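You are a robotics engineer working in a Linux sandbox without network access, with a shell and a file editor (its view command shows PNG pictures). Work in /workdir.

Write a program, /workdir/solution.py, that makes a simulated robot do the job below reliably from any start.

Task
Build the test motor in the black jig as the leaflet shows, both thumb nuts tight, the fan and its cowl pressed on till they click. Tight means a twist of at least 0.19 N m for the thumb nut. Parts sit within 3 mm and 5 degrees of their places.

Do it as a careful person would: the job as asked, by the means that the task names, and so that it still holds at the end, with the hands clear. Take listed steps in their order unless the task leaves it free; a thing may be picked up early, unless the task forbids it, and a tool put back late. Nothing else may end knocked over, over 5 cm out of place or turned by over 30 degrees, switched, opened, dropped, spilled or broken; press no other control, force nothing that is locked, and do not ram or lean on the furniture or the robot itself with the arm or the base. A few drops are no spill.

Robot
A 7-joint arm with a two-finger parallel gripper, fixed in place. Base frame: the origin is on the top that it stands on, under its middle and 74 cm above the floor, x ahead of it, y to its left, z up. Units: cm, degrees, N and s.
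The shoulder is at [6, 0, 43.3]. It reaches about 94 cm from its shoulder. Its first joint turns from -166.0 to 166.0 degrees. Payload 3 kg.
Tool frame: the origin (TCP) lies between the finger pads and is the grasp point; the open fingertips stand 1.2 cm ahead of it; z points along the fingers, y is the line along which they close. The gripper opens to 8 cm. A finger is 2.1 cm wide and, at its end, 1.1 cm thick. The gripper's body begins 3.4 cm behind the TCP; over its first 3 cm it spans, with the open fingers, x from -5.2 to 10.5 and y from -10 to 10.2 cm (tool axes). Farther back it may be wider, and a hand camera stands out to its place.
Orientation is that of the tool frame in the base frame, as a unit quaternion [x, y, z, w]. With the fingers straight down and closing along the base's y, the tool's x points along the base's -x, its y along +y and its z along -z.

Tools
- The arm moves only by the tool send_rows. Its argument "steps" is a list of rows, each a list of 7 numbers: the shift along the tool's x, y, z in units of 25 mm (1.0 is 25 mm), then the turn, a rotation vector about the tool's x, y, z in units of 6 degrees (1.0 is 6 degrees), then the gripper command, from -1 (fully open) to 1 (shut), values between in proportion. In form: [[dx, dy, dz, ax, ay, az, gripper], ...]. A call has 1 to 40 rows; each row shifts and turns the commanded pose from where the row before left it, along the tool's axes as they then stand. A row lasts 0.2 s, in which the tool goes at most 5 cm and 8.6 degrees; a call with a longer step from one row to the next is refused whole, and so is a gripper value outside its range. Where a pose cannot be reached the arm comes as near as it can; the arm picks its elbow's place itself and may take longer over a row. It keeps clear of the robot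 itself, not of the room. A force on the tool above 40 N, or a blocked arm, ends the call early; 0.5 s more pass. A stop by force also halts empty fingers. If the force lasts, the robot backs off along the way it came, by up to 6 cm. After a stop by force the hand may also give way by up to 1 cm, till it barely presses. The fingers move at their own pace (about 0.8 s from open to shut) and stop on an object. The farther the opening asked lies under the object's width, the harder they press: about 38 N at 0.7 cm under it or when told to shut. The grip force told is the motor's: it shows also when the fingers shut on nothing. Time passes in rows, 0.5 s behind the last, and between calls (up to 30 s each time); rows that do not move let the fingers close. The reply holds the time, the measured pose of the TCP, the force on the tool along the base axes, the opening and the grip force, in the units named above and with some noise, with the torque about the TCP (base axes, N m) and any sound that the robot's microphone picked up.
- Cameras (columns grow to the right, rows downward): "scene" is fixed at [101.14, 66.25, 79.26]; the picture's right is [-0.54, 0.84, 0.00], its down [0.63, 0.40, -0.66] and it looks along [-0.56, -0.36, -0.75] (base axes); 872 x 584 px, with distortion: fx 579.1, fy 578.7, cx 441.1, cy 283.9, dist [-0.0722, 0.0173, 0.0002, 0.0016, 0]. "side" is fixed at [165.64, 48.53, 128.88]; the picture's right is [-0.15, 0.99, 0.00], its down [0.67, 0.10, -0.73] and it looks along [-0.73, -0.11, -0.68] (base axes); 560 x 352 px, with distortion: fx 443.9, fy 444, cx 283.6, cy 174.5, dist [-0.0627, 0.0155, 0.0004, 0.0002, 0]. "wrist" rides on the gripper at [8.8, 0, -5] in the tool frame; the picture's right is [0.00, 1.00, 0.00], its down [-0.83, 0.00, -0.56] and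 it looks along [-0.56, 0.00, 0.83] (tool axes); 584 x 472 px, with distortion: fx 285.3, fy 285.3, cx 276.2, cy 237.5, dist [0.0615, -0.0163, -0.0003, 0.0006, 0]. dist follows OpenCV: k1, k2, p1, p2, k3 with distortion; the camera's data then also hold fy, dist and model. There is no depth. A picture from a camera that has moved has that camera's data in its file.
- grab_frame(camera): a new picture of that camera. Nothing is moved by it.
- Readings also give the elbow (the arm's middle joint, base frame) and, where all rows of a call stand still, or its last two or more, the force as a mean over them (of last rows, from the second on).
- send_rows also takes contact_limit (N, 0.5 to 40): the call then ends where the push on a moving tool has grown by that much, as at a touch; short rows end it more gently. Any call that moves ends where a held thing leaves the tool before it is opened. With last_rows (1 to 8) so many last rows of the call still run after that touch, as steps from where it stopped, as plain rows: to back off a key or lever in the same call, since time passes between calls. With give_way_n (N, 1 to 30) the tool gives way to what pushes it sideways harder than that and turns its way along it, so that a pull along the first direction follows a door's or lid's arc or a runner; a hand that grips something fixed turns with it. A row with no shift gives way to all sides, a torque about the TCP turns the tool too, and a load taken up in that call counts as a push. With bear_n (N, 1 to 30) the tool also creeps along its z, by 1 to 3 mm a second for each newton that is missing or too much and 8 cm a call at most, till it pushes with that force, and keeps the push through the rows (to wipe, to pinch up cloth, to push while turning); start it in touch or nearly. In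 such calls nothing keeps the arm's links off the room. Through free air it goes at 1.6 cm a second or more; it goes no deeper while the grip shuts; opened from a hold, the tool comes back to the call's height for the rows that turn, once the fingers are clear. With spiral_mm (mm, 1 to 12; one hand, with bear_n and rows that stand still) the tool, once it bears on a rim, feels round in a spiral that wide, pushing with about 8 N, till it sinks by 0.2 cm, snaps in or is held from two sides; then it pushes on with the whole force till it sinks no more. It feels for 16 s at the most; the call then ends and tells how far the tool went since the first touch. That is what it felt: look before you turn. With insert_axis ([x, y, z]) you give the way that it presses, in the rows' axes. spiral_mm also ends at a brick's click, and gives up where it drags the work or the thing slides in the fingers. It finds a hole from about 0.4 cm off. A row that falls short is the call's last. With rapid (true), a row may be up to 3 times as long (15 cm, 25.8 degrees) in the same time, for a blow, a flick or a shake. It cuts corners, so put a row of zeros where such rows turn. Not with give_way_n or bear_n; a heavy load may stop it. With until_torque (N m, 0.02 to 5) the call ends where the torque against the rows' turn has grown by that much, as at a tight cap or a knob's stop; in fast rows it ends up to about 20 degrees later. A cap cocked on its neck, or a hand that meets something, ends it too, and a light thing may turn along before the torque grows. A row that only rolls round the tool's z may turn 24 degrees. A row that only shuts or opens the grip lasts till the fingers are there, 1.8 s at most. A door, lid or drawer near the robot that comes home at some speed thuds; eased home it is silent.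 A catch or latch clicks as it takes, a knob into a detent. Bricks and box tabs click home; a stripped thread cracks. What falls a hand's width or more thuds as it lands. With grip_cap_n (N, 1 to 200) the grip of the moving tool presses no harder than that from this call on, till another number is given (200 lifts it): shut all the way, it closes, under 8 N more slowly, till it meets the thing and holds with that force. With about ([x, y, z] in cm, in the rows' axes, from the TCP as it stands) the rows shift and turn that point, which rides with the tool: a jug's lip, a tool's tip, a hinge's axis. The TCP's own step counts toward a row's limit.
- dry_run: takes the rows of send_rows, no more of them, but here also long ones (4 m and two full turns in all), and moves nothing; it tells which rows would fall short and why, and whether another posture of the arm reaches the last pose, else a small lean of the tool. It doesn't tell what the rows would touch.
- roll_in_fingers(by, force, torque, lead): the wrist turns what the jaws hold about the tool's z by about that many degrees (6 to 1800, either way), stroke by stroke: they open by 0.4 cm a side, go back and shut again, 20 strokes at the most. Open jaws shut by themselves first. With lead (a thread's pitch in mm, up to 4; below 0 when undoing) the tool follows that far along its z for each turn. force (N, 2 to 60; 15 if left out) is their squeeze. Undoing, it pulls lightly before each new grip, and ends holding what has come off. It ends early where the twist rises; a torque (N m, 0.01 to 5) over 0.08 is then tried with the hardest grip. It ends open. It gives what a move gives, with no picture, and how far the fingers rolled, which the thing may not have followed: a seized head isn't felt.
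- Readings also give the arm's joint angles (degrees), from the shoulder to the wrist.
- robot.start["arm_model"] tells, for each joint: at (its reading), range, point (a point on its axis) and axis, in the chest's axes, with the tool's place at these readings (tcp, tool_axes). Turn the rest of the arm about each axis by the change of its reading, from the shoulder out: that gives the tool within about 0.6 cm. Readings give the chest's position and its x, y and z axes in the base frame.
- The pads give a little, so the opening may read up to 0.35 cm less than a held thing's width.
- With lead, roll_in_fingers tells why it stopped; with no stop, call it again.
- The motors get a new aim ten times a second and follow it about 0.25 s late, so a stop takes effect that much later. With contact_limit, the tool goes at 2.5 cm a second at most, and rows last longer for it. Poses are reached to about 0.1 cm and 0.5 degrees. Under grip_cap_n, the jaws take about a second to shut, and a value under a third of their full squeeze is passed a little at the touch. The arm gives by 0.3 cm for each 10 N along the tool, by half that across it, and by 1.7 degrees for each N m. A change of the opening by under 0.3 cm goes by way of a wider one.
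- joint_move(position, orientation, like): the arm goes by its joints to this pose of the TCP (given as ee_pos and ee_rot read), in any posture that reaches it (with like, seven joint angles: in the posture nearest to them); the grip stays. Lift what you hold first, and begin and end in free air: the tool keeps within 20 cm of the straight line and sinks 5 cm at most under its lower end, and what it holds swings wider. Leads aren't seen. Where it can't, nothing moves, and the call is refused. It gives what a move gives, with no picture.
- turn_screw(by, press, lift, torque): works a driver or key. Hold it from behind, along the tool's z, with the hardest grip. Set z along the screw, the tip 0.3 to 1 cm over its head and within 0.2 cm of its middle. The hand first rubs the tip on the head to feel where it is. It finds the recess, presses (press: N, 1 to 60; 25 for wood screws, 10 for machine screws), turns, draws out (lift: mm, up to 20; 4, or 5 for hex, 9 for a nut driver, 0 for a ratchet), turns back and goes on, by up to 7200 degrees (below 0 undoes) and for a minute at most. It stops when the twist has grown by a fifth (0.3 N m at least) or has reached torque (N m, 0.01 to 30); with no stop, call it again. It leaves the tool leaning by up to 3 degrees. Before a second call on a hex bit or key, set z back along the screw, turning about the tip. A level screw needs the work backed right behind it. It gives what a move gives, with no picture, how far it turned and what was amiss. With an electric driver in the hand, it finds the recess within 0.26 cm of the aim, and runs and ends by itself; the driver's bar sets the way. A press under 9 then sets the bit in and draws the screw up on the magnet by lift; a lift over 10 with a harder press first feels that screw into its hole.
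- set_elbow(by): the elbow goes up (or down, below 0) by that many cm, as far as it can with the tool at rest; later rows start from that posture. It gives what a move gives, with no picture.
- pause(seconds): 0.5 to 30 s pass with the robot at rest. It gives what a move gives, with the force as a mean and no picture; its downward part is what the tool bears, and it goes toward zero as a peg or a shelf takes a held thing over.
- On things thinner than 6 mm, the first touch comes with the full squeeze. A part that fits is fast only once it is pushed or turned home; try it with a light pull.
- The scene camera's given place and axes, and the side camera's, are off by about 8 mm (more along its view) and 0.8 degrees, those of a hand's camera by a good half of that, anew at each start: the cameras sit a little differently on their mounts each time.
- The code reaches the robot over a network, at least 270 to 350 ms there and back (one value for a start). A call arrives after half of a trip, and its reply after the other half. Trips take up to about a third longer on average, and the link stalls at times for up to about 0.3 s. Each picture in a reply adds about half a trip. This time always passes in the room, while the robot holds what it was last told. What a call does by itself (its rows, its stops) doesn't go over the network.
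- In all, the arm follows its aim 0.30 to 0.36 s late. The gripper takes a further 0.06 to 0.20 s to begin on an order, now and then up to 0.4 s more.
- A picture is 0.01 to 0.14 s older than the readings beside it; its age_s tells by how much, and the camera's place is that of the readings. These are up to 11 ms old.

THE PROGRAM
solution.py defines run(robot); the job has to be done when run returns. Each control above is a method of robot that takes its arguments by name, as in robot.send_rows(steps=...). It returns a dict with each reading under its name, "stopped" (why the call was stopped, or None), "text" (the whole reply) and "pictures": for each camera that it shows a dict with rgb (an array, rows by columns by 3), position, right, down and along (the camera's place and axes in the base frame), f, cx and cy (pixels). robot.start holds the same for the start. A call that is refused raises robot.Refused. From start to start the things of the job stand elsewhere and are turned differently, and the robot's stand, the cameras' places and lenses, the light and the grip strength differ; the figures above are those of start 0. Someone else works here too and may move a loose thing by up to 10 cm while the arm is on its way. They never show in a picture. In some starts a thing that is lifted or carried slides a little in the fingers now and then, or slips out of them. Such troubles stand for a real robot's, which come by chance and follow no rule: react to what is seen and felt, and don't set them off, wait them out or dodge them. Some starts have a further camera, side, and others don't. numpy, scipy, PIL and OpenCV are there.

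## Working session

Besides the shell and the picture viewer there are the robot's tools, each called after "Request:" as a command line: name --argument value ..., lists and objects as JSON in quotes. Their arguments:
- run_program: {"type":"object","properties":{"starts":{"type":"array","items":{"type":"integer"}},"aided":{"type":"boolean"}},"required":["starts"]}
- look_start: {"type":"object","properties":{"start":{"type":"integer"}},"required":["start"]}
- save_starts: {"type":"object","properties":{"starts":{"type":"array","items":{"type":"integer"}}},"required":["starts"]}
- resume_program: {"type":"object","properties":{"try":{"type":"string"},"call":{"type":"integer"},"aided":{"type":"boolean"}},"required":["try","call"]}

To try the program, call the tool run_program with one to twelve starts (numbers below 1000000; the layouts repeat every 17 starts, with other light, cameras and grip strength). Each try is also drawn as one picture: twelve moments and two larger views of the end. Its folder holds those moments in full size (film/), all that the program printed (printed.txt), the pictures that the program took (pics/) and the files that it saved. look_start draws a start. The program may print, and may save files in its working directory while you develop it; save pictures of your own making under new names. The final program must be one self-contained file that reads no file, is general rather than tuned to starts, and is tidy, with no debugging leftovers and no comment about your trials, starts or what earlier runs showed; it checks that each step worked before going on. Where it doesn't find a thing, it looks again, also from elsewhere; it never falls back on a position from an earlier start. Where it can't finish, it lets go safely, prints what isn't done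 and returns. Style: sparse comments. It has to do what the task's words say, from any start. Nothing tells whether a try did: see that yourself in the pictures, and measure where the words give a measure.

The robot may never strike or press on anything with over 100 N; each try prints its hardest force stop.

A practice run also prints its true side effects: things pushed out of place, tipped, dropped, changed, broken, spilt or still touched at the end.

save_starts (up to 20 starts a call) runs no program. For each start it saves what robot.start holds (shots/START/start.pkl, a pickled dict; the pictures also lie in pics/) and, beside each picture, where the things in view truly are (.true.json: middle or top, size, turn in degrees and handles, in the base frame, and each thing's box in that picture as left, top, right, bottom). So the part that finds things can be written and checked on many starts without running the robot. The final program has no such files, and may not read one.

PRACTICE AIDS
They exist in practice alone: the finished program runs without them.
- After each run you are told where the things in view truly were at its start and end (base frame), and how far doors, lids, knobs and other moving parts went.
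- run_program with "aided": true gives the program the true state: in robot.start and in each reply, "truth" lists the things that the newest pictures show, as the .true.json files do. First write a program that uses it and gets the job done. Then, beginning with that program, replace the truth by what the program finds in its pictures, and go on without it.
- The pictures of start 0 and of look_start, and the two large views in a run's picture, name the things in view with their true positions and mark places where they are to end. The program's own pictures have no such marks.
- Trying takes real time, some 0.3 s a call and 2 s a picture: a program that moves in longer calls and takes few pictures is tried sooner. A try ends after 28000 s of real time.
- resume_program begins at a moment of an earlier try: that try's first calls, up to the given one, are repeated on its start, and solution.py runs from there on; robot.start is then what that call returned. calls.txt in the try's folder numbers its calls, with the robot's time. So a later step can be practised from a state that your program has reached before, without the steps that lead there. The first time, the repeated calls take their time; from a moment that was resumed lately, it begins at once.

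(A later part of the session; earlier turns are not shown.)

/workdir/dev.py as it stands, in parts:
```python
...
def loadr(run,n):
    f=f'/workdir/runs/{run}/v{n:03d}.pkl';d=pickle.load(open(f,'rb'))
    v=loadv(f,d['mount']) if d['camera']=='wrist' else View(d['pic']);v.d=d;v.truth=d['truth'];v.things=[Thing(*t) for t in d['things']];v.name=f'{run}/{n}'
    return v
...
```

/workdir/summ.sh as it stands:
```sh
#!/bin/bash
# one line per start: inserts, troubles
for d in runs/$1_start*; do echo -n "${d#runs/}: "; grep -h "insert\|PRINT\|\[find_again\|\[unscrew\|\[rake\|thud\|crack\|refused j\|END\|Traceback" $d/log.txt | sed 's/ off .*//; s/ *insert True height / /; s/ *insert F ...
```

Request:
run_program --starts '[34,38,39,42,45,46,48,50]' --aided true

```text
start 34: the program ran to its end; ended at 1363 s after 485 calls; force stops 0; side effects: none; picture: runs/026_start34/film.png
truly, at the start (base frame, cm): front end shield middle [32.0, 41.6, 4.7], turned 47.0 degrees; ball bearing middle [14.6, 2.9, 0.6], turned 13.0 degrees; wound stator middle [20.8, 33.5, 2.5], turned 15.0 degrees; motor rotor middle [44.8, 18.9, 5.7], turned 28.0 degrees; ball bearing middle [28.1, 24.1, 0.6], turned -167.0 degrees; housing ring middle [20.3, 22.2, 3.1], turned -136.0 degrees; rear end shield middle [67.2, 55.5, 0.8], turned -130.0 degrees; thumb nut middle [28.0, 52.3, 1.5], turned 26.0 degrees; thumb nut middle [51.7, 35.9, 1.5], turned 139.0 degrees; cooling fan middle [54.5, 44.1, 1.0], turned 175.0 degrees; fan cowl middle [48.1, 60.8, 1.5], turned 16.0 degrees; leaflet middle [-0.8, 43.8, 13.3], turned 47.0 degrees
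truly, at the end (base frame, cm): front end shield middle [39.6, 31.1, 7.7], turned 45.0 degrees; ball bearing middle [39.5, 31.1, 9.8], turned 96.0 degrees; wound stator middle [39.5, 31.1, 6.5], turned -48.0 degrees; motor rotor middle [39.5, 31.1, 7.3], turned 44.0 degrees; ball bearing middle [39.5, 31.1, 4.4], turned 79.0 degrees; housing ring middle [39.5, 31.2, 7.1], turned -60.0 degrees; rear end shield middle [39.5, 31.1, 10.7], turned -135.0 degrees; thumb nut middle [42.8, 34.3, 12.7], turned -12.0 degrees; thumb nut middle [36.3, 27.9, 12.7], turned 12.0 degrees; cooling fan middle [39.5, 31.1, 12.6], turned 169.0 degrees; fan cowl middle [39.5, 31.1, 12.7], turned 9.0 degrees; leaflet middle [-0.8, 43.8, 13.3], turned 47.0 degrees

start 38: the program ran to its end; ended at 1209 s after 419 calls; force stops 0; side effects: none; picture: runs/026_start38/film.png
truly, at the start (base frame, cm): front end shield middle [49.8, 16.0, 4.7], turned -25.0 degrees; ball bearing middle [27.2, 33.1, 0.6], turned 134.0 degrees; wound stator middle [36.5, 43.6, 2.5], turned -175.0 degrees; motor rotor middle [21.0, -15.9, 5.7], turned -41.0 degrees; ball bearing middle [44.8, 32.5, 0.6], turned 153.0 degrees; housing ring middle [47.4, 47.0, 3.1], turned 57.0 degrees; rear end shield middle [30.5, -7.3, 0.8], turned -158.0 degrees; thumb nut middle [32.9, 13.3, 1.5], turned -3.0 degrees; thumb nut middle [39.8, 20.5, 1.5], turned 173.0 degrees; cooling fan middle [17.4, 9.2, 1.0], turned 137.0 degrees; fan cowl middle [39.2, 10.1, 1.5], turned -52.0 degrees
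truly, at the end (base frame, cm): front end shield middle [31.1, 25.4, 7.7], turned 44.0 degrees; ball bearing middle [31.0, 25.4, 9.8], turned -69.0 degrees; wound stator middle [31.1, 25.4, 6.5], turned 130.0 degrees; motor rotor middle [31.0, 25.4, 7.3], turned 126.0 degrees; ball bearing middle [31.1, 25.4, 4.4], turned 169.0 degrees; housing ring middle [31.0, 25.5, 7.1], turned 62.0 degrees; rear end shield middle [31.0, 25.4, 10.7], turned -136.0 degrees; thumb nut middle [27.8, 22.2, 12.7], turned -93.0 degrees; thumb nut middle [34.4, 28.6, 12.7], turned 75.0 degrees; cooling fan middle [31.0, 25.4, 12.6], turned -178.0 degrees; fan cowl middle [31.0, 25.4, 12.7], turned -27.0 degrees

start 39: the program ran to its end; ended at 1853 s after 669 calls; force stops 0; side effects: none; picture: runs/026_start39/film.png
truly, at the start (base frame, cm): front end shield middle [54.2, 25.4, 4.7], turned 11.0 degrees; ball bearing middle [50.6, 60.1, 0.6], turned -15.0 degrees; wound stator middle [63.0, 39.1, 2.5], turned -169.0 degrees; motor rotor middle [51.0, 12.8, 5.7], turned -92.0 degrees; ball bearing middle [34.7, 18.9, 0.6], turned -72.0 degrees; housing ring middle [56.6, 53.6, 3.1], turned -76.0 degrees; rear end shield middle [34.7, 41.9, 0.8], turned 32.0 degrees; thumb nut middle [15.5, 15.5, 1.5], turned -78.0 degrees; thumb nut middle [20.9, 29.9, 1.5], turned -161.0 degrees; cooling fan middle [5.6, 15.1, 1.0], turned 9.0 degrees; fan cowl middle [24.2, 7.7, 1.5], turned 17.0 degrees; magnifying glass middle [45.3, -11.3, 0.9], turned -150.0 degrees; leaflet middle [69.8, 11.0, 13.3], turned -134.0 degrees
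truly, at the end (base frame, cm): front end shield middle [38.1, 32.5, 7.7], turned -135.0 degrees; ball bearing middle [38.1, 32.5, 4.4], turned -29.0 degrees; wound stator middle [38.1, 32.5, 6.5], turned 178.0 degrees; motor rotor middle [38.1, 32.5, 7.3], turned -105.0 degrees; ball bearing middle [38.1, 32.5, 9.8], turned -84.0 degrees; housing ring middle [38.1, 32.4, 7.1], turned -80.0 degrees; rear end shield middle [38.1, 32.5, 10.7], turned -135.0 degrees; thumb nut middle [41.4, 35.8, 12.7], turned 145.0 degrees; thumb nut middle [34.9, 29.3, 12.7], turned 130.0 degrees; cooling fan middle [5.6, 15.1, 1.0], turned 9.0 degrees; fan cowl middle [46.8, 49.6, 1.5], turned 131.0 degrees; magnifying glass middle [45.3, -11.3, 0.9], turned -150.0 degrees; leaflet middle [69.8, 11.0, 13.3], turned -134.0 degrees

start 42: the program ran to its end; ended at 1304 s after 478 calls; force stops 0; side effects: none; picture: runs/026_start42/film.png
truly, at the start (base frame, cm): front end shield middle [57.7, -8.6, 4.7], turned 21.0 degrees; ball bearing middle [68.3, 0.5, 0.6], turned 108.0 degrees; wound stator middle [76.4, 15.2, 2.5], turned 130.0 degrees; motor rotor middle [43.7, -2.1, 5.7], turned 44.0 degrees; ball bearing middle [34.0, 7.5, 0.6], turned -178.0 degrees; housing ring middle [81.1, -6.4, 3.1], turned -100.0 degrees; rear end shield middle [50.7, 14.6, 0.8], turned -2.0 degrees; thumb nut middle [12.4, 11.4, 1.5], turned -162.0 degrees; thumb nut middle [29.3, 6.2, 1.5], turned 130.0 degrees; cooling fan middle [38.6, 13.3, 1.0], turned -98.0 degrees; fan cowl middle [27.2, -12.9, 1.5], turned 104.0 degrees
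truly, at the end (base frame, cm): front end shield middle [50.0, 6.0, 7.7], turned -1.0 degrees; ball bearing middle [50.0, 6.0, 4.4], turned 151.0 degrees; wound stator middle [50.1, 6.0, 6.5], turned 71.0 degrees; motor rotor middle [50.0, 6.1, 7.3], turned 54.0 degrees; ball bearing middle [50.0, 6.0, 9.8], turned -170.0 degrees; housing ring middle [50.0, 6.1, 7.1], turned -90.0 degrees; rear end shield middle [50.0, 6.0, 10.7], turned 180.0 degrees; thumb nut middle [54.6, 6.0, 12.7], turned 170.0 degrees; thumb nut middle [45.4, 6.0, 12.7], turned 80.0 degrees; cooling fan middle [50.0, 6.1, 12.6], turned -157.0 degrees; fan cowl middle [50.0, 6.0, 12.7], turned 134.0 degrees

start 45: the program ran to its end; ended at 1392 s after 530 calls; force stops 0; side effects: none; picture: runs/026_start45/film.png
truly, at the start (base frame, cm): front end shield middle [43.2, -49.4, 4.7], turned -27.0 degrees; ball bearing middle [46.2, -40.8, 0.6], turned -136.0 degrees; wound stator middle [70.3, -48.9, 2.5], turned 20.0 degrees; motor rotor middle [28.6, -16.1, 5.7], turned -158.0 degrees; ball bearing middle [66.5, -36.2, 0.6], turned -51.0 degrees; housing ring middle [62.5, -22.4, 3.1], turned -16.0 degrees; rear end shield middle [26.4, -6.1, 0.8], turned 28.0 degrees; thumb nut middle [39.2, -3.7, 1.5], turned -28.0 degrees; thumb nut middle [25.4, -26.9, 1.5], turned -92.0 degrees; cooling fan middle [10.9, 11.9, 1.0], turned 130.0 degrees; fan cowl middle [24.3, 10.7, 1.5], turned 58.0 degrees
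truly, at the end (base frame, cm): front end shield middle [39.7, -17.0, 7.7], turned -45.0 degrees; ball bearing middle [39.7, -17.0, 9.8], turned -119.0 degrees; wound stator middle [39.7, -17.0, 6.5], turned -105.0 degrees; motor rotor middle [39.7, -17.0, 7.3], turned -153.0 degrees; ball bearing middle [39.7, -17.0, 4.4], turned 152.0 degrees; housing ring middle [39.6, -17.0, 7.1], turned -21.0 degrees; rear end shield middle [39.7, -17.0, 10.7], turned -44.0 degrees; thumb nut middle [42.9, -20.2, 12.7], turned -127.0 degrees; thumb nut middle [36.4, -13.7, 12.7], turned -135.0 degrees; cooling fan middle [39.7, -17.0, 12.6], turned 177.0 degrees; fan cowl middle [39.7, -17.0, 12.7], turned -27.0 degrees

start 46: the program ran to its end; ended at 468 s after 208 calls; force stops 0; side effects: none; picture: runs/026_start46/film.png
truly, at the start (base frame, cm): front end shield middle [50.6, 15.4, 4.7], turned 2.0 degrees; ball bearing middle [85.9, 13.3, 0.6], turned 65.0 degrees; wound stator middle [52.5, 37.5, 2.5], turned 165.0 degrees; motor rotor middle [55.9, 5.8, 5.7], turned 81.0 degrees; ball bearing middle [63.6, 34.6, 0.6], turned -23.0 degrees; housing ring middle [75.0, 18.7, 3.1], turned 130.0 degrees; rear end shield middle [33.8, 27.2, 0.8], turned -116.0 degrees; thumb nut middle [70.2, 31.4, 1.5], turned 51.0 degrees; thumb nut middle [39.6, 37.2, 1.5], turned -119.0 degrees; cooling fan middle [9.0, 18.2, 1.0], turned 5.0 degrees; fan cowl middle [35.8, 2.5, 1.5], turned -177.0 degrees; leaflet middle [68.2, -12.2, 13.3], turned 178.0 degrees; magnifying glass middle [24.0, -10.0, 0.9], turned 165.0 degrees
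truly, at the end (base frame, cm): front end shield middle [50.0, 26.1, 7.7], turned 0.0 degrees; ball bearing middle [50.0, 26.0, 4.4], turned -89.0 degrees; wound stator middle [60.4, 35.6, 2.8], turned 126.0 degrees; motor rotor middle [55.9, 5.8, 5.7], turned 81.0 degrees; ball bearing middle [64.1, 34.6, 0.6], turned -23.0 degrees; housing ring middle [75.0, 18.7, 3.1], turned 130.0 degrees; rear end shield middle [24.0, 32.1, 0.8], turned -90.0 degrees; thumb nut middle [70.2, 31.4, 1.5], turned 51.0 degrees; thumb nut middle [39.6, 37.2, 1.5], turned -119.0 degrees; cooling fan middle [4.2, 26.6, 1.0], turned 8.0 degrees; fan cowl middle [35.8, 2.5, 1.5], turned -177.0 degrees; leaflet middle [68.2, -12.2, 13.3], turned 178.0 degrees; magnifying glass middle [24.0, -10.0, 0.9], turned 165.0 degrees

start 48: the program ran to its end; ended at 1181 s after 417 calls; force stops 0; side effects: none; picture: runs/026_start48/film.png
truly, at the start (base frame, cm): front end shield middle [73.8, 15.3, 4.7], turned -60.0 degrees; ball bearing middle [60.5, 37.6, 0.6], turned -63.0 degrees; wound stator middle [83.9, 19.6, 2.5], turned -65.0 degrees; motor rotor middle [32.5, 35.3, 5.7], turned -165.0 degrees; ball bearing middle [55.5, 18.5, 0.6], turned 138.0 degrees; housing ring middle [61.2, 4.8, 3.1], turned 59.0 degrees; rear end shield middle [18.9, 30.2, 0.8], turned -28.0 degrees; thumb nut middle [35.3, 20.1, 1.5], turned 166.0 degrees; thumb nut middle [47.9, 13.8, 1.5], turned 57.0 degrees; cooling fan middle [12.3, 17.0, 1.0], turned 171.0 degrees; fan cowl middle [50.1, 5.6, 1.5], turned 114.0 degrees
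truly, at the end (base frame, cm): front end shield middle [50.0, 26.0, 7.7], turned -1.0 degrees; ball bearing middle [50.0, 26.0, 4.4], turned -72.0 degrees; wound stator middle [50.0, 26.0, 6.5], turned 174.0 degrees; motor rotor middle [50.0, 26.0, 7.3], turned 174.0 degrees; ball bearing middle [50.0, 26.0, 9.8], turned 98.0 degrees; housing ring middle [50.0, 25.9, 7.1], turned 68.0 degrees; rear end shield middle [50.0, 26.0, 10.7], turned -1.0 degrees; thumb nut middle [54.6, 26.0, 12.7], turned 104.0 degrees; thumb nut middle [45.4, 26.0, 12.7], turned -16.0 degrees; cooling fan middle [50.0, 26.0, 12.6], turned 148.0 degrees; fan cowl middle [50.0, 26.0, 12.7], turned 104.0 degrees

start 50: the program ran to its end; ended at 1068 s after 355 calls; force stops 0; side effects: none; picture: runs/026_start50/film.png
truly, at the start (base frame, cm): front end shield middle [56.4, -56.2, 4.7], turned 146.0 degrees; ball bearing middle [46.6, -57.8, 0.6], turned 82.0 degrees; wound stator middle [36.1, -68.8, 2.5], turned 155.0 degrees; motor rotor middle [13.8, -31.4, 5.7], turned -27.0 degrees; ball bearing middle [47.4, -50.4, 0.6], turned -21.0 degrees; housing ring middle [45.6, -40.4, 3.1], turned 127.0 degrees; rear end shield middle [2.6, -21.8, 0.8], turned 177.0 degrees; thumb nut middle [20.5, -28.9, 1.5], turned 26.0 degrees; thumb nut middle [35.3, -27.6, 1.5], turned 15.0 degrees; cooling fan middle [27.8, -22.1, 1.0], turned 86.0 degrees; fan cowl middle [22.7, -49.0, 1.5], turned 160.0 degrees; magnifying glass middle [-11.3, -45.3, 0.9], turned 120.0 degrees
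truly, at the end (base frame, cm): front end shield middle [32.5, -38.1, 7.7], turned 134.0 degrees; ball bearing middle [32.5, -38.1, 4.4], turned 97.0 degrees; wound stator middle [32.5, -38.1, 6.5], turned 130.0 degrees; motor rotor middle [32.5, -38.1, 7.3], turned -12.0 degrees; ball bearing middle [32.5, -38.1, 9.8], turned -106.0 degrees; housing ring middle [32.4, -38.1, 7.1], turned 131.0 degrees; rear end shield middle [32.5, -38.1, 10.7], turned 134.0 degrees; thumb nut middle [29.3, -34.9, 12.7], turned -12.0 degrees; thumb nut middle [35.7, -41.4, 12.7], turned 87.0 degrees; cooling fan middle [32.5, -38.1, 12.6], turned 91.0 degrees; fan cowl middle [32.5, -38.1, 12.7], turned 155.0 degrees; magnifying glass middle [-11.3, -45.3, 0.9], turned 120.0 degrees
```

```bash
cd /workdir; ./summ.sh 026 900
```

```text
026_start34:  [rake] #37 bearing -52; ?96 bearing; -0.03; 0.30; 0.02; 0.17; -0.28; 0.22; F2.15; 0.00;thud; the part slipped out of the fingers.;?356 nut; 0.48; 0.53; F1.13; -0.09; -0.04;END 485 calls;

026_start38:  ?37 nut; ?41 nut; 0.09; the bearing slid in the fingers.; ?97 bearing; 0.27; 0.12;R; 0.00; -0.17; 0.08; 0.04; 0.59; 0.64; -0.01; 0.07;END 418 calls;

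026_start39:  the part slipped out of the fingers.;?69 front shield; the front shield did not stay where it was seen.;?82 front shield; the part slipped out of the fingers.;?142 front shield; ?175 front shield; F0.35; F-0.11; -0.08; 0.25; 0.04; 0.11; ?314 fan; the fan did not stay where it was seen.;?322 fan;R;R; the fan did not stay where it was seen.;?354 fan; ?388 fan; ?403 fan; ?417 fan; ?428 fan; ?441 fan; -0.08; -0.13; F1.05; -0.09; 0.55; ?609 nut; 0.60; ?657 fan; the hand cannot get at the fan.; the hand cannot get at the fan.; the hand cannot get at the fan.; the hand cannot get at the fan.; the hand cannot get at the fan.; the hand cannot get at the fan.;PRINT Not done: fan, cowl (the hand cannot get at the fan).;END 667 calls;

026_start42:  [rake] #55 nut -52; the part slipped out of the fingers.;?70 rear shield; [rake] #76 nut -52; the part slipped out of the fingers.;?106 rear shield; ?120 bearing; 0.03; 0.34; -0.08; F3.25; 0.01; -0.05; -0.18; -0.13; ?322 nut; 0.55; 0.54; -0.02; 0.16;END 478 calls;

026_start45:  [rake] #79 fan -52; ?134 fan; 0.01; F0.71; 0.19; -0.09; -0.00; -0.05; -0.00; F2.33; 0.06; F1.02; 0.50; F1.24; 0.59; ?464 fan; 0.03; 0.00;END 530 calls;

026_start46:  [rake] #37 fan -52; ?80 fan; -0.11; 0.37; ?163 nut; the part slipped out of the fingers.;?177 stator; there is no clear place for the stator.; there is no clear place for the stator.; there is no clear place for the stator.; there is no clear place for the stator.; there is no clear place for the stator.;PRINT Not done: stator, rotor, bearing, housing, rear shield, nut, nut, fan, cowl (there is no clear place for the stator).;END 208 calls;

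026_start48:  [rake] #38 fan -52; ?66 fan; -0.11; 0.45; -0.07; 0.14; -0.07; -0.15; -0.12; 0.52; ?309 nut; 0.62; F1.33; 0.02; -0.03;END 417 calls;

026_start50:  0.13; 0.35; 0.08; -0.05; -0.01; -0.05; 0.02; 0.60; 0.52; 0.20; 0.09;END 355 calls;
```

```bash
cd /workdir; sed -n '1,400p' runs/026_start46/log.txt | cut -c1-230 | awk '/fetch\] #.* stator/{f=1} f' | head -70
```

```text
[fetch] #161 stator  0 713s real
 [pick] #161 stator [52.42 37.48  0.  ] yaw 0.0 tilt 0.0 leans 1
  recognise v48 stator merit 0.26 moved [0.05 0.05] true-est [ 0.03 -0.02  0.02] foot [0.0, 5.0] tilt 0 yaw 165.0
  recognise v48 nut merit 0.00 moved [0.05 0.02] true-est [-0.04 -0.08  0.01] foot [0.0, 3.0] tilt 0 yaw -119.0
  [find_again] #163 nut
   search v50 merit 0.56 [39.66 37.35  0.  ] yaw 0.0 tilt 0.0
   search v50 merit 0.18 [40.45 39.07  0.78] yaw -110.7 tilt 78.0
   search v50 merit 0.17 [40.29 37.3   2.97] yaw 180.0 tilt 180.0
  find_again [39.66 37.35  0.  ] yaw 0.0 tilt 0.0 true-est [-0.06 -0.15  0.01] foot [0.0, 3.0] tilt 0 yaw -119.0
  recognise v51 stator merit 0.44 moved [-0.   -0.16] true-est [0.03 0.14 0.02] foot [0.0, 5.0] tilt 0 yaw 165.0
 pick True w 4.52 lean 0
[mount] #175 stator  748s real
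 #176 379s joint_move [52.38 37.35 14.25] F [0.4 0.2 0. ] w 0.0 the held thing left the tool
 !! mount Slipped the part slipped out of the fingers
PRINT Trying again: the part slipped out of the fingers.
[find_again] #177 stator
 search v53 merit 0.02 [60.39 35.45  0.  ] yaw 0.0 tilt 0.0
 search v53 merit 0.15 [61.41 37.5   2.28] yaw -105.0 tilt 90.0
 search v55 merit 0.03 [59.7  35.03  0.  ] yaw 0.0 tilt 0.0
 search v55 merit 0.15 [57.78 36.41  2.28] yaw -17.4 tilt 90.0
find_again [57.78 36.41  2.28] yaw -17.4 tilt 90.0 true-est [ 0.34 -0.16  0.52] foot [-0.5, 6.1] tilt 73 yaw 130.0
[fetch] #185 stator  0 783s real
 [bring_out] #185 stator  0 783s real
  [pick] #185 stator [57.78 36.41  2.28] yaw -17.4 tilt 90.0 leans 8
   recognise v56 stator merit 0.29 moved [-0.03 -0.08] true-est [ 0.33 -0.3   0.52] foot [-0.5, 6.1] tilt 73 yaw 130.0
   recognise v56 nut merit 0.12 moved [-0.03 -0.1 ] true-est [-0.03 -0.05  0.01] foot [0.0, 3.0] tilt 0 yaw -119.0
   recognise v57 stator merit 0.13 moved [0.03 0.01] true-est [ 0.36 -0.08  0.52] foot [-0.5, 6.1] tilt 73 yaw 130.0
  pick True w 4.53 lean 30
  [set_down] #195  0 815s real
   in_hand v58 sup 0.50 change(tool) [-0.76 -0.01 -0.44] [  0.1 -10.1  -0. ] w 4.53 est yaw -19 tilt 80 true-est [-0.54  0.19  0.08] foot [5.5, 12.1] tilt 74 yaw 129.0
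   !! set_down Failed there is no clear place for the stator
  !! bring_out Failed there is no clear place for the stator
 !! fetch Failed there is no clear place for the stator
PRINT Trying again: there is no clear place for the stator.
[set_down] #196  0 824s real
 in_hand v59 sup 0.48 change(tool) [-0.   -0.02 -0.  ] [0.2 0.  0. ] w 4.53 est yaw -19 tilt 80 true-est [-0.54  0.2   0.08] foot [5.5, 12.1] tilt 74 yaw 129.0
 !! set_down Failed there is no clear place for the stator
PRINT Trying again: there is no clear place for the stator.
[set_down] #197  0 839s real
 in_hand v60 sup 0.54 change(tool) [-0.   -0.01 -0.  ] [ 0.1  0.  -0. ] w 4.53 est yaw -20 tilt 80 true-est [-0.54  0.21  0.08] foot [5.5, 12.1] tilt 74 yaw 129.0
 !! set_down Failed there is no clear place for the stator
PRINT Trying again: there is no clear place for the stator.
[set_down] #198  0 851s real
 in_hand v61 sup 0.59 change(tool) [-0.17  0.01  0.43] [ 0.2 -7.5 -0. ] w 4.53 est yaw -20 tilt 72 true-est [-0.4   0.15  0.22] foot [5.5, 12.1] tilt 74 yaw 129.0
 !! set_down Failed there is no clear place for the stator
PRINT Trying again: there is no clear place for the stator.
[set_down] #199  0 866s real
 in_hand v62 sup 0.57 change(tool) [ 0.18 -0.01 -0.44] [ 0.1  7.5 -0. ] w 4.53 est yaw -21 tilt 80 true-est [-0.53  0.21  0.07] foot [5.5, 12.1] tilt 74 yaw 129.0
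 !! set_down Failed there is no clear place for the stator
PRINT Trying again: there is no clear place for the stator.
[set_down] #200  0 882s real
 in_hand v63 sup 0.58 change(tool) [-0.   -0.01  0.  ] [ 0.1 -0.  -0. ] w 4.53 est yaw -22 tilt 80 true-est [-0.53  0.21  0.07] foot [5.5, 12.1] tilt 74 yaw 129.0
 !! set_down Failed there is no clear place for the stator
PRINT Not done: stator, rotor, bearing, housing, rear shield, nut, nut, fan, cowl (there is no clear place for the stator).
[set_down] #201  0 894s real
 in_hand v64 sup 0.57 change(tool) [ 0. -0.  0.] [0.1 0.  0. ] w 4.53 est yaw -22 tilt 80 true-est [-0.53  0.21  0.07] foot [5.5, 12.1] tilt 74 yaw 129.0
 !! set_down Failed there is no clear place for the stator
[set_down] #202  0 909s real
 in_hand v65 sup 0.56 change(tool) [-0. -0. -0.] [ 0.1 -0.   0. ] w 4.53 est yaw -22 tilt 80 true-est [-0.53  0.21  0.07] foot [5.5, 12.1] tilt 74 yaw 129.0
 !! set_down Failed there is no clear place for the stator
[set_down] #203  0 924s real
 in_hand v66 sup 0.56 change(tool) [-0. -0.  0.] [ 0.1 -0.1  0. ] w 4.53 est yaw -23 tilt 80 true-est [-0.53  0.21  0.07] foot [5.5, 12.1] tilt 74 yaw 129.0
 !! set_down Failed there is no clear place for the stator
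#205 462s send_rows 3 [61.49 35.12  2.3 ] F [-0.4 -0.3 -1.5] w 4.53 stopped in row 14: 
END 208 calls 957s real
```

```bash
cd /workdir; cut -c1-200 runs/026_start39/log.txt | head -90
```

```text
[explore] #0 
 calibrate [38.21 32.57  0.  ] yaw -135.2 tilt 0.0 mount [ 8.35 -0.29 -5.28] views 16
explore leaflet [-6.88 27.98  0.6 ] yaw 1.5 tilt 30.0 front shield[54.2 25.4] bearing[50.6 60.1] stator[63.1 39.1] rotor[51.  12.8] bearing[34.7 18.9] housing[56.6 53.6] rear shield[34.8 41.9] nut[20.
[prepare] #38  185s real
 [bring_out] #38 fan  0 201s real
  [bring_out] #38 cowl  0 210s real
   [pick] #38 cowl [23.95  6.96  0.  ] yaw 0.0 tilt 0.0 leans 9
    recognise v18 cowl merit 0.71 moved [0.19 0.71] true-est [0.06 0.03 0.  ] foot [0.0, 3.0] tilt 0 yaw 17.0
    recognise v19 cowl merit 0.13 moved [0.01 0.02] true-est [0.05 0.01 0.  ] foot [0.0, 3.0] tilt 0 yaw 17.0
   pick True w 5.59 lean 15
   [set_down] #48  0 261s real
    in_hand v20 sup 0.73 change(tool) [0.03 0.08 0.07] [ 0.1 -0.4  0. ] w 5.59 est yaw 40 tilt 0 true-est [ 0.15 -0.11  0.01] foot [4.1, 7.2] tilt 0 yaw 17.0
    in_hand v21 sup 0.68 change(tool) [-0.   -0.01 -0.  ] [-0.1  0.  -0. ] w 5.59 est yaw 155 tilt 0 true-est [ 0.06  0.08 -0.  ] foot [2.0, 5.0] tilt 0 yaw 131.0
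    #55 136s send_rows 3 [46.68 49.68  2.34] F [-0.7  0.   0.7] w 5.59 stopped in row 17: 
[fetch] #57 front shield  0 310s real
 [pick] #57 front shield [54.25 25.45  0.  ] yaw 10.5 tilt 0.0 leans 1
  recognise v22 front shield merit 0.54 moved [-0.    0.04] true-est [-0.04 -0.09  0.  ] foot [0.0, 9.4] tilt 0 yaw 11.0
  recognise v23 front shield merit 0.46 moved [-0.03 -0.06] true-est [-0.01 -0.03 -0.  ] foot [0.0, 9.4] tilt 0 yaw 11.0
 pick True w 1.04 lean 0
[mount] #67 front shield  347s real
 !! mount Slipped the part slipped out of the fingers
PRINT Trying again: the part slipped out of the fingers.
[find_again] #69 front shield
 search v27 merit 0.02 [49.29 23.38  0.  ] yaw 37.9 tilt 0.0
 search v27 merit 0.25 [48.07 24.45  3.03] yaw 30.9 tilt 107.0
 search v27 merit 0.03 [36.61 30.23  8.77] yaw -156.8 tilt 95.0
 search v29 merit 0.01 [48.86 23.07  0.  ] yaw 35.8 tilt 0.0
 search v29 merit 0.06 [48.45 25.32  3.03] yaw 25.5 tilt 107.0
 search v29 merit 0.01 [53.37 23.63  5.77] yaw 27.9 tilt 95.0
 !! find_again Failed the front shield did not stay where it was seen
PRINT Trying again: the front shield did not stay where it was seen.
[find_again] #82 front shield
 search v31 merit 0.03 [49.46 22.37  0.  ] yaw 25.8 tilt 0.0
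 search v31 merit 0.09 [47.71 25.11  3.03] yaw 30.8 tilt 107.0
 search v31 merit 0.04 [36.18 37.75  9.77] yaw 118.8 tilt 95.0
 search v41 merit 0.03 [35.23 37.98  0.  ] yaw 84.6 tilt 0.0
 search v41 merit 0.32 [48.   24.44  3.03] yaw 31.0 tilt 107.0
 search v41 merit 0.03 [35.91 35.48  9.77] yaw 93.8 tilt 95.0
 search v43 merit 0.01 [49.44 23.71  0.  ] yaw 32.3 tilt 0.0
 search v43 merit 0.12 [48.05 24.45  3.03] yaw 30.9 tilt 107.0
 search v43 merit 0.02 [44.54 19.6   5.77] yaw -132.0 tilt 95.0
find_again [48.05 24.45  3.03] yaw 30.9 tilt 107.0 true-est [ 0.04  0.01 -0.06] foot [-2.5, 5.7] tilt 107 yaw 31.0
[fetch] #110 front shield  0 708s real
 [bring_out] #110 front shield  0 708s real
  [bring_out] #110 rotor  0 708s real
   [pick] #110 rotor [51.04 12.85  0.  ] yaw 0.0 tilt 0.0 leans 9
    recognise v44 front shield merit 0.19 moved [0.28 0.12] true-est [-0.25 -0.12 -0.06] foot [-2.5, 5.7] tilt 107 yaw 31.0
    recognise v44 rotor merit 0.59 moved [-0.06 -0.01] true-est [ 0.02 -0.04  0.09] foot [0.0, 11.3] tilt 0 yaw -92.0
    recognise v45 front shield merit 0.07 moved [-0.01  0.01] true-est [ 0.06  0.   -0.06] foot [-2.5, 5.7] tilt 107 yaw 31.0
    recognise v45 rotor merit 0.46 moved [-0.04 -0.06] true-est [0.06 0.02 0.09] foot [0.0, 11.3] tilt 0 yaw -92.0
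   pick True w 0.95 lean 0
   [set_down] #120  0 743s real
    in_hand v46 sup 0.75 change(tool) [-0.19  0.03  0.02] [ 0.2 -1.3  0. ] w 0.95 est yaw 100 tilt 1 true-est [ 0.02  0.06 -0.04] foot [5.2, 16.5] tilt 0 yaw -92.0
    in_hand v47 sup 0.86 change(tool) [ 0.03 -0.    0.  ] [ 0.1  0.1 -0. ] w 0.95 est yaw 85 tilt 0 true-est [ 0.03 -0.15  0.09] foot [2.0, 13.4] tilt 2 yaw -107.0
    #126 358s send_rows 3 [53.74 36.66  9.28] F [ 0.   0.1 -2.9] w 0.95 stopped in row 16: 
 [bring_out] #128 front shield  0 777s real
  [pick] #128 front shield [48.05 24.45  3.03] yaw 30.9 tilt 107.0 leans 8
   recognise v48 front shield merit 0.35 moved [-0.01  0.05] true-est [ 0.04 -0.05 -0.06] foot [-2.5, 5.7] tilt 107 yaw 31.0
   recognise v49 front shield merit 0.23 moved [ 0.08 -0.05] true-est [-0.03  0.01 -0.06] foot [-2.5, 5.7] tilt 107 yaw 31.0
  pick True w 0.98 lean 30
  [set_down] #138  0 801s real
   in_hand v50 sup 0.57 change(tool) [-0.03  0.07  0.06] [-0.3 -0.9 -0.3] w 0.98 est yaw 31 tilt 106 true-est [-0.12 -0.03  0.08] foot [0.9, 9.1] tilt 106 yaw 31.0
   !! set_down Slipped the part slipped out of the fingers
  !! bring_out Slipped the part slipped out of the fingers
 !! fetch Slipped the part slipped out of the fingers
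PRINT Trying again: the part slipped out of the fingers.
[find_again] #142 front shield
 search v52 merit 0.03 [48.73 -0.01  0.  ] yaw 52.0 tilt 0.0
 search v52 merit 0.23 [45.77 20.87  3.03] yaw 71.4 tilt 107.0
 search v52 merit 0.04 [35.38 32.39  8.77] yaw 117.4 tilt 95.0
 search v54 merit 0.01 [49.42 24.16  0.  ] yaw 61.7 tilt 0.0
 search v54 merit 0.28 [45.81 20.95  3.03] yaw 71.3 tilt 107.0
 search v54 merit 0.02 [44.3  15.91  5.77] yaw 166.1 tilt 95.0
find_again [45.81 20.95  3.03] yaw 71.3 tilt 107.0 true-est [ 0.03 -0.01 -0.06] foot [-2.5, 5.7] tilt 107 yaw 71.0
[fetch] #151 front shield  0 901s real
 [bring_out] #151 front shield  0 902s real
  [pick] #151 front shield [45.81 20.95  3.03] yaw 71.3 tilt 107.0 leans 8
   recognise v55 front shield merit 0.20 moved [ 0.02 -0.02] true-est [ 0.02  0.02 -0.06] foot [-2.5, 5.7] tilt 107 yaw 71.0
   recognise v56 front shield merit 0.12 moved [-0.08  0.06] true-est [ 0.1  -0.03 -0.06] foot [-2.5, 5.7] tilt 107 yaw 71.0
  pick True w 0.99 lean 15
  [set_down] #161  0 928s real
   in_hand v57 sup 0.37 change(tool) [0.02 0.05 0.08] [ 0.2 -0.6  0.2] w 0.99 est yaw 71 tilt 106 true-est [ 0.12 -0.07 -0.09] foot [0.8, 8.9] tilt 107 yaw 71.0
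   in_hand v58 sup 0.35 change(tool) [ 0.07  0.07 -0.1 ] [0.1 0.9 0.6] w 0.99 est yaw 179 tilt 34 true-est [0.02 0.24 0.06] foot [2.1, 13.0] tilt 34 yaw 180.0
   #173 480s send_rows 3 [46.36 25.95  7.65] F [ 1.  -0.4 -0.5] w 0.99 stopped in row 16: 
   [find_again] #175 front shield
    search v60 merit 0.46 [51.01 23.3   0.  ] yaw 0.4 tilt 0.0
    search v60 merit 0.05 [46.68 22.93  3.03] yaw 131.7 tilt 107.0
    search v60 merit 0.07 [51.48 23.32  5.77] yaw -7.5 tilt 95.0
   find_again [51.01 23.3   0.  ] yaw 0.4 tilt 0.0 true-est [-0.01  0.    0.  ] foot [0.0, 9.4] tilt 0 yaw 180.0
 [pick] #180 front shield [51.01 23.3   0.  ] yaw 0.4 tilt 0.0 leans 1
```

```bash
cd /workdir; cut -c1-190 runs/026_start39/log.txt | awk '/find_again\] #314/{f=1} f' | grep -v "^ *in_hand" | head -60; cut -c1-190 runs/026_start39/log.txt | tail -32; grep -n "explore leaflet" runs/026_start39/log.txt | cut -c150-
```

```text
  [find_again] #314 fan
   search v93 merit 0.10 [37.13 10.05  0.  ] yaw 0.0 tilt 0.0
   search v93 merit 0.15 [37.76 10.51  1.9 ] yaw -18.9 tilt 130.0
   search v93 merit 0.23 [37.25  9.86  2.  ] yaw 180.0 tilt 180.0
   search v95 merit 0.11 [37.  10.2  0. ] yaw 0.0 tilt 0.0
   search v95 merit 0.08 [37.79 10.53  1.9 ] yaw 82.0 tilt 130.0
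   search v95 merit 0.07 [38.04 10.19  2.  ] yaw 180.0 tilt 180.0
   !! find_again Failed the fan did not stay where it was seen
  !! pick Failed the fan did not stay where it was seen
 !! fetch Failed the fan did not stay where it was seen
PRINT Trying again: the fan did not stay where it was seen.
[find_again] #322 fan
 search v97 merit 0.03 [37.41 45.58  0.  ] yaw 0.0 tilt 0.0
 search v97 merit 0.03 [45.23 34.81  1.9 ] yaw -170.8 tilt 130.0
 search v97 merit 0.03 [29.23 39.08  2.  ] yaw 180.0 tilt 180.0
 search v107 merit 0.09 [41.59 15.1   0.  ] yaw 0.0 tilt 0.0
 search v107 merit 0.19 [ 6.94 15.46  1.9 ] yaw -132.4 tilt 130.0
 search v107 merit 0.16 [ 6.88 15.94  2.  ] yaw 180.0 tilt 180.0
 !! refused joint_move it found no way there; nothing moved [ -6.  81.  92. 142. -62. 101.  52.] [-29.  84.  72. 167. -84.  96.  53.] [7.2197588448796415, 18.381242142621385, 14.590034413893
 !! refused joint_move it found no way there; nothing moved [-14.  79.  76. 156. -76.  90.  53.] [-29.  84.  72. 167. -84.  96.  53.] [7.2197588448796415, 18.381242142621385, 14.590034413893
 #352 885s send_rows 8 [ 7.11 18.87 14.7 ] F [0.4 0.2 0.3] w 7.98  out of reach, approached as far as the arm can: row 8 (row 8: the arm would meet the robot's body; short by 0.5 cm and 0.0 
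 search v109 merit 0.00 None
 search v109 merit 0.00 None
 search v109 merit 0.00 None
 !! find_again Failed the fan did not stay where it was seen
PRINT Trying again: the fan did not stay where it was seen.
[find_again] #354 fan
 search v111 merit 0.02 [40.44 44.52  0.  ] yaw 0.0 tilt 0.0
 search v111 merit 0.01 [40.77 48.82  1.9 ] yaw 130.2 tilt 130.0
 search v111 merit 0.02 [29.34 38.92  2.  ] yaw 180.0 tilt 180.0
 search v121 merit 0.12 [37.95 10.81  0.  ] yaw 0.0 tilt 0.0
 search v121 merit 0.13 [37.61 10.82  1.9 ] yaw 2.2 tilt 130.0
 search v121 merit 0.17 [41.46 14.69  2.  ] yaw 180.0 tilt 180.0
 search v123 merit 0.13 [38.67 10.35  0.  ] yaw 0.0 tilt 0.0
 search v123 merit 0.15 [37.92 11.27  1.9 ] yaw 53.0 tilt 130.0
 search v123 merit 0.15 [37.57  9.9   2.  ] yaw 180.0 tilt 180.0
find_again [37.92 11.27  1.9 ] yaw 53.0 tilt 130.0 true-est [-31.86   4.44  -0.25] foot [0.0, 2.0] tilt 0 yaw 9.0
[fetch] #383 bearing  0 1614s real
 [pick] #383 bearing [34.78 18.84  0.  ] yaw 0.0 tilt 0.0 leans 1
  recognise v124 bearing merit 0.69 moved [-0.04  0.03] true-est [-0.04  0.03  0.  ] foot [0.0, 1.2] tilt 0 yaw -72.0
  recognise v125 bearing merit 0.44 moved [-0.06 -0.06] true-est [0.02 0.08 0.  ] foot [0.0, 1.2] tilt 0 yaw -72.0
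  recognise v125 fan merit 0.00 moved [-0.54 -1.15] true-est [-31.34   5.61  -0.26] foot [0.0, 2.0] tilt 0 yaw 9.0
  [find_again] #388 fan
   search v127 merit 0.11 [41.81 14.9   0.  ] yaw 0.0 tilt 0.0
   search v127 merit 0.16 [41.39 14.01  1.9 ] yaw -117.7 tilt 130.0
   search v127 merit 0.13 [37.95 10.    2.  ] yaw 180.0 tilt 180.0
   search v129 merit 0.10 [38.55 10.51  0.  ] yaw 0.0 tilt 0.0
   search v129 merit 0.09 [42.11 14.4   1.9 ] yaw -126.6 tilt 130.0
   search v129 merit 0.15 [42.19 14.49  2.  ] yaw 180.0 tilt 180.0
  find_again [42.19 14.49  2.  ] yaw 180.0 tilt 180.0 true-est [-36.59   0.61   0.  ] foot [0.0, 2.0] tilt 0 yaw 9.0
 pick False w 4.1 lean 15
 [pick] #397 bearing [34.68 18.82  0.  ] yaw 0.0 tilt 0.0 leans 1
  recognise v130 bearing merit 0.67 moved [-0.02  0.04] true-est [0.04 0.04 0.  ] foot [0.0, 1.2] tilt 0 yaw -72.0
  recognise v131 bearing merit 0.48 moved [0.1  0.13] true-est [-0.06 -0.08  0.  ] foot [0.0, 1.2] tilt 0 yaw -72.0
  recognise v131 fan merit 0.00 moved [-0.07 -0.34] true-est [-36.52   0.95   0.  ] foot [0.0, 2.0] tilt 0 yaw 9.0
  [find_again] #403 fan
   search v133 merit 0.13 [38.55 10.47  0.  ] yaw 0.0 tilt 0.0
   search v133 merit 0.02 [30.98 23.6   1.9 ] yaw -161.7 tilt 130.0
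   search v133 merit 0.18 [37.62  9.78  2.  ] yaw 180.0 tilt 180.0
   search v135 merit 0.13 [36.95 10.22  0.  ] yaw 0.0 tilt 0.0
PRINT Trying again: the hand cannot get at the fan.
[fetch] #666 fan  0 3010s real
 [bring_out] #666 fan  0 3010s real
  !! bring_out Failed the hand cannot get at the fan
 !! fetch Failed the hand cannot get at the fan
PRINT Trying again: the hand cannot get at the fan.
[fetch] #666 fan  0 3010s real
 [bring_out] #666 fan  0 3010s real
  !! bring_out Failed the hand cannot get at the fan
 !! fetch Failed the hand cannot get at the fan
PRINT Trying again: the hand cannot get at the fan.
[fetch] #666 fan  0 3010s real
 [bring_out] #666 fan  0 3011s real
  !! bring_out Failed the hand cannot get at the fan
 !! fetch Failed the hand cannot get at the fan
PRINT Trying again: the hand cannot get at the fan.
[fetch] #666 fan  0 3011s real
 [bring_out] #666 fan  0 3011s real
  !! bring_out Failed the hand cannot get at the fan
 !! fetch Failed the hand cannot get at the fan
PRINT Trying again: the hand cannot get at the fan.
[fetch] #666 fan  0 3011s real
 [bring_out] #666 fan  0 3011s real
  !! bring_out Failed the hand cannot get at the fan
 !! fetch Failed the hand cannot get at the fan
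PRINT Trying again: the hand cannot get at the fan.
[fetch] #666 fan  0 3012s real
 [bring_out] #666 fan  0 3012s real
  !! bring_out Failed the hand cannot get at the fan
 !! fetch Failed the hand cannot get at the fan
PRINT Not done: fan, cowl (the hand cannot get at the fan).
END 667 calls 3016s real
.9] housing[56.6 53.6] rear shield[34.8 41.9] nut[20.9 30. ] nut[15.5 15.5] fan[24.6  8.4] cowl[24.  7.]
```

```bash
cd /workdir; cat mont.py; cat > t35.py <<'E'
from dev import *
ims=[]
for run,ns in (('026_start39',(93,95,127)),('026_start46',(55,56,57))):
    for n in ns:
        v=loadr(run,n);ims.append(np.ascontiguousarray(v.rgb[::-1,::-1,::-1]))
cv2.imwrite('v/a.png',np.vstack([np.hstack(ims[:3]),np.hstack(ims[3:])]))
E
python3 t35.py; grep -h "Slipped the\|left the tool" runs/02[126]_*/log.txt | grep -c . ; for d in runs/02[126]_*; do echo $d $(grep -A0 "^ *find_again" $d/log.txt | wc -l); grep -B1 -A12 "PRINT.*slipped" $d/log.txt | grep "\[find_again\|^find_again" | cut -c1-130; done
```

```text
import cv2,numpy as np,sys
def mont(ims,cols,out=None):
    h=max(i.shape[0] for i in ims);w=max(i.shape[1] for i in ims)
    rows=(len(ims)+cols-1)//cols
    M=np.zeros((rows*h,cols*w,3),np.uint8)
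    for k,i in enumerate(ims):
        if i.ndim==2:i=cv2.cvtColor(i,cv2.COLOR_GRAY2BGR)
        M[k//cols*h:k//cols*h+i.shape[0],k%cols*w:k%cols*w+i.shape[1]]=i
    if out:cv2.imwrite(out,M)
    return M
30
runs/021_start1 15
runs/021_start15 5
[find_again] #182 housing
find_again [38.01 17.4   0.  ] yaw 0.0 tilt 0.0 true-est [-0.01 -0.    0.  ] foot [0.0, 6.2] tilt 0 yaw 41.0
[find_again] #262 nut
find_again [58.84 49.12  0.78] yaw -125.4 tilt 78.0 true-est [ 0.   -0.03  0.01] foot [-0.7, 2.9] tilt 78 yaw -73.0
runs/021_start2 117
runs/021_start4 3
[find_again] #406 rear shield
find_again [52.11 29.68  0.  ] yaw 55.5 tilt 0.0 true-est [-0.01  0.02 -0.15] foot [0.0, 1.6] tilt 0 yaw -125.0
runs/021_start6 0
runs/021_start9 3
runs/022_start19 0
runs/022_start20 1
runs/022_start24 3
[find_again] #391 nut
find_again [ 61.56 -17.73   0.78] yaw -59.0 tilt 78.0 true-est [ 0.09 -0.03  0.01] foot [-0.7, 2.9] tilt 78 yaw 69.0
runs/022_start27 1
runs/022_start30 0
runs/022_start33 0
runs/026_start34 3
[find_again] #356 nut
find_again [31.59 49.58  0.  ] yaw 0.0 tilt 0.0 true-est [ 0.   -0.08  0.01] foot [0.0, 3.0] tilt 0 yaw 10.0
runs/026_start38 5
runs/026_start39 21
[find_again] #69 front shield
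[find_again] #82 front shield
[find_again] #142 front shield
find_again [45.81 20.95  3.03] yaw 71.3 tilt 107.0 true-est [ 0.03 -0.01 -0.06] foot [-2.5, 5.7] tilt 107 yaw 71.0
runs/026_start42 7
[find_again] #70 rear shield
find_again [60.4  15.51  0.  ] yaw 65.5 tilt 0.0 true-est [ 0.   -0.11 -0.15] foot [0.0, 1.6] tilt 0 yaw 66.0
[find_again] #106 rear shield
find_again [54.64 15.53  0.  ] yaw 92.1 tilt 0.0 true-est [ 0.06 -0.03 -0.15] foot [0.0, 1.6] tilt 0 yaw 92.0
  [find_again] #120 bearing
runs/026_start45 3
runs/026_start46 5
[find_again] #177 stator
find_again [57.78 36.41  2.28] yaw -17.4 tilt 90.0 true-est [ 0.34 -0.16  0.52] foot [-0.5, 6.1] tilt 73 yaw 130.0
runs/026_start48 3
runs/026_start50 0
```

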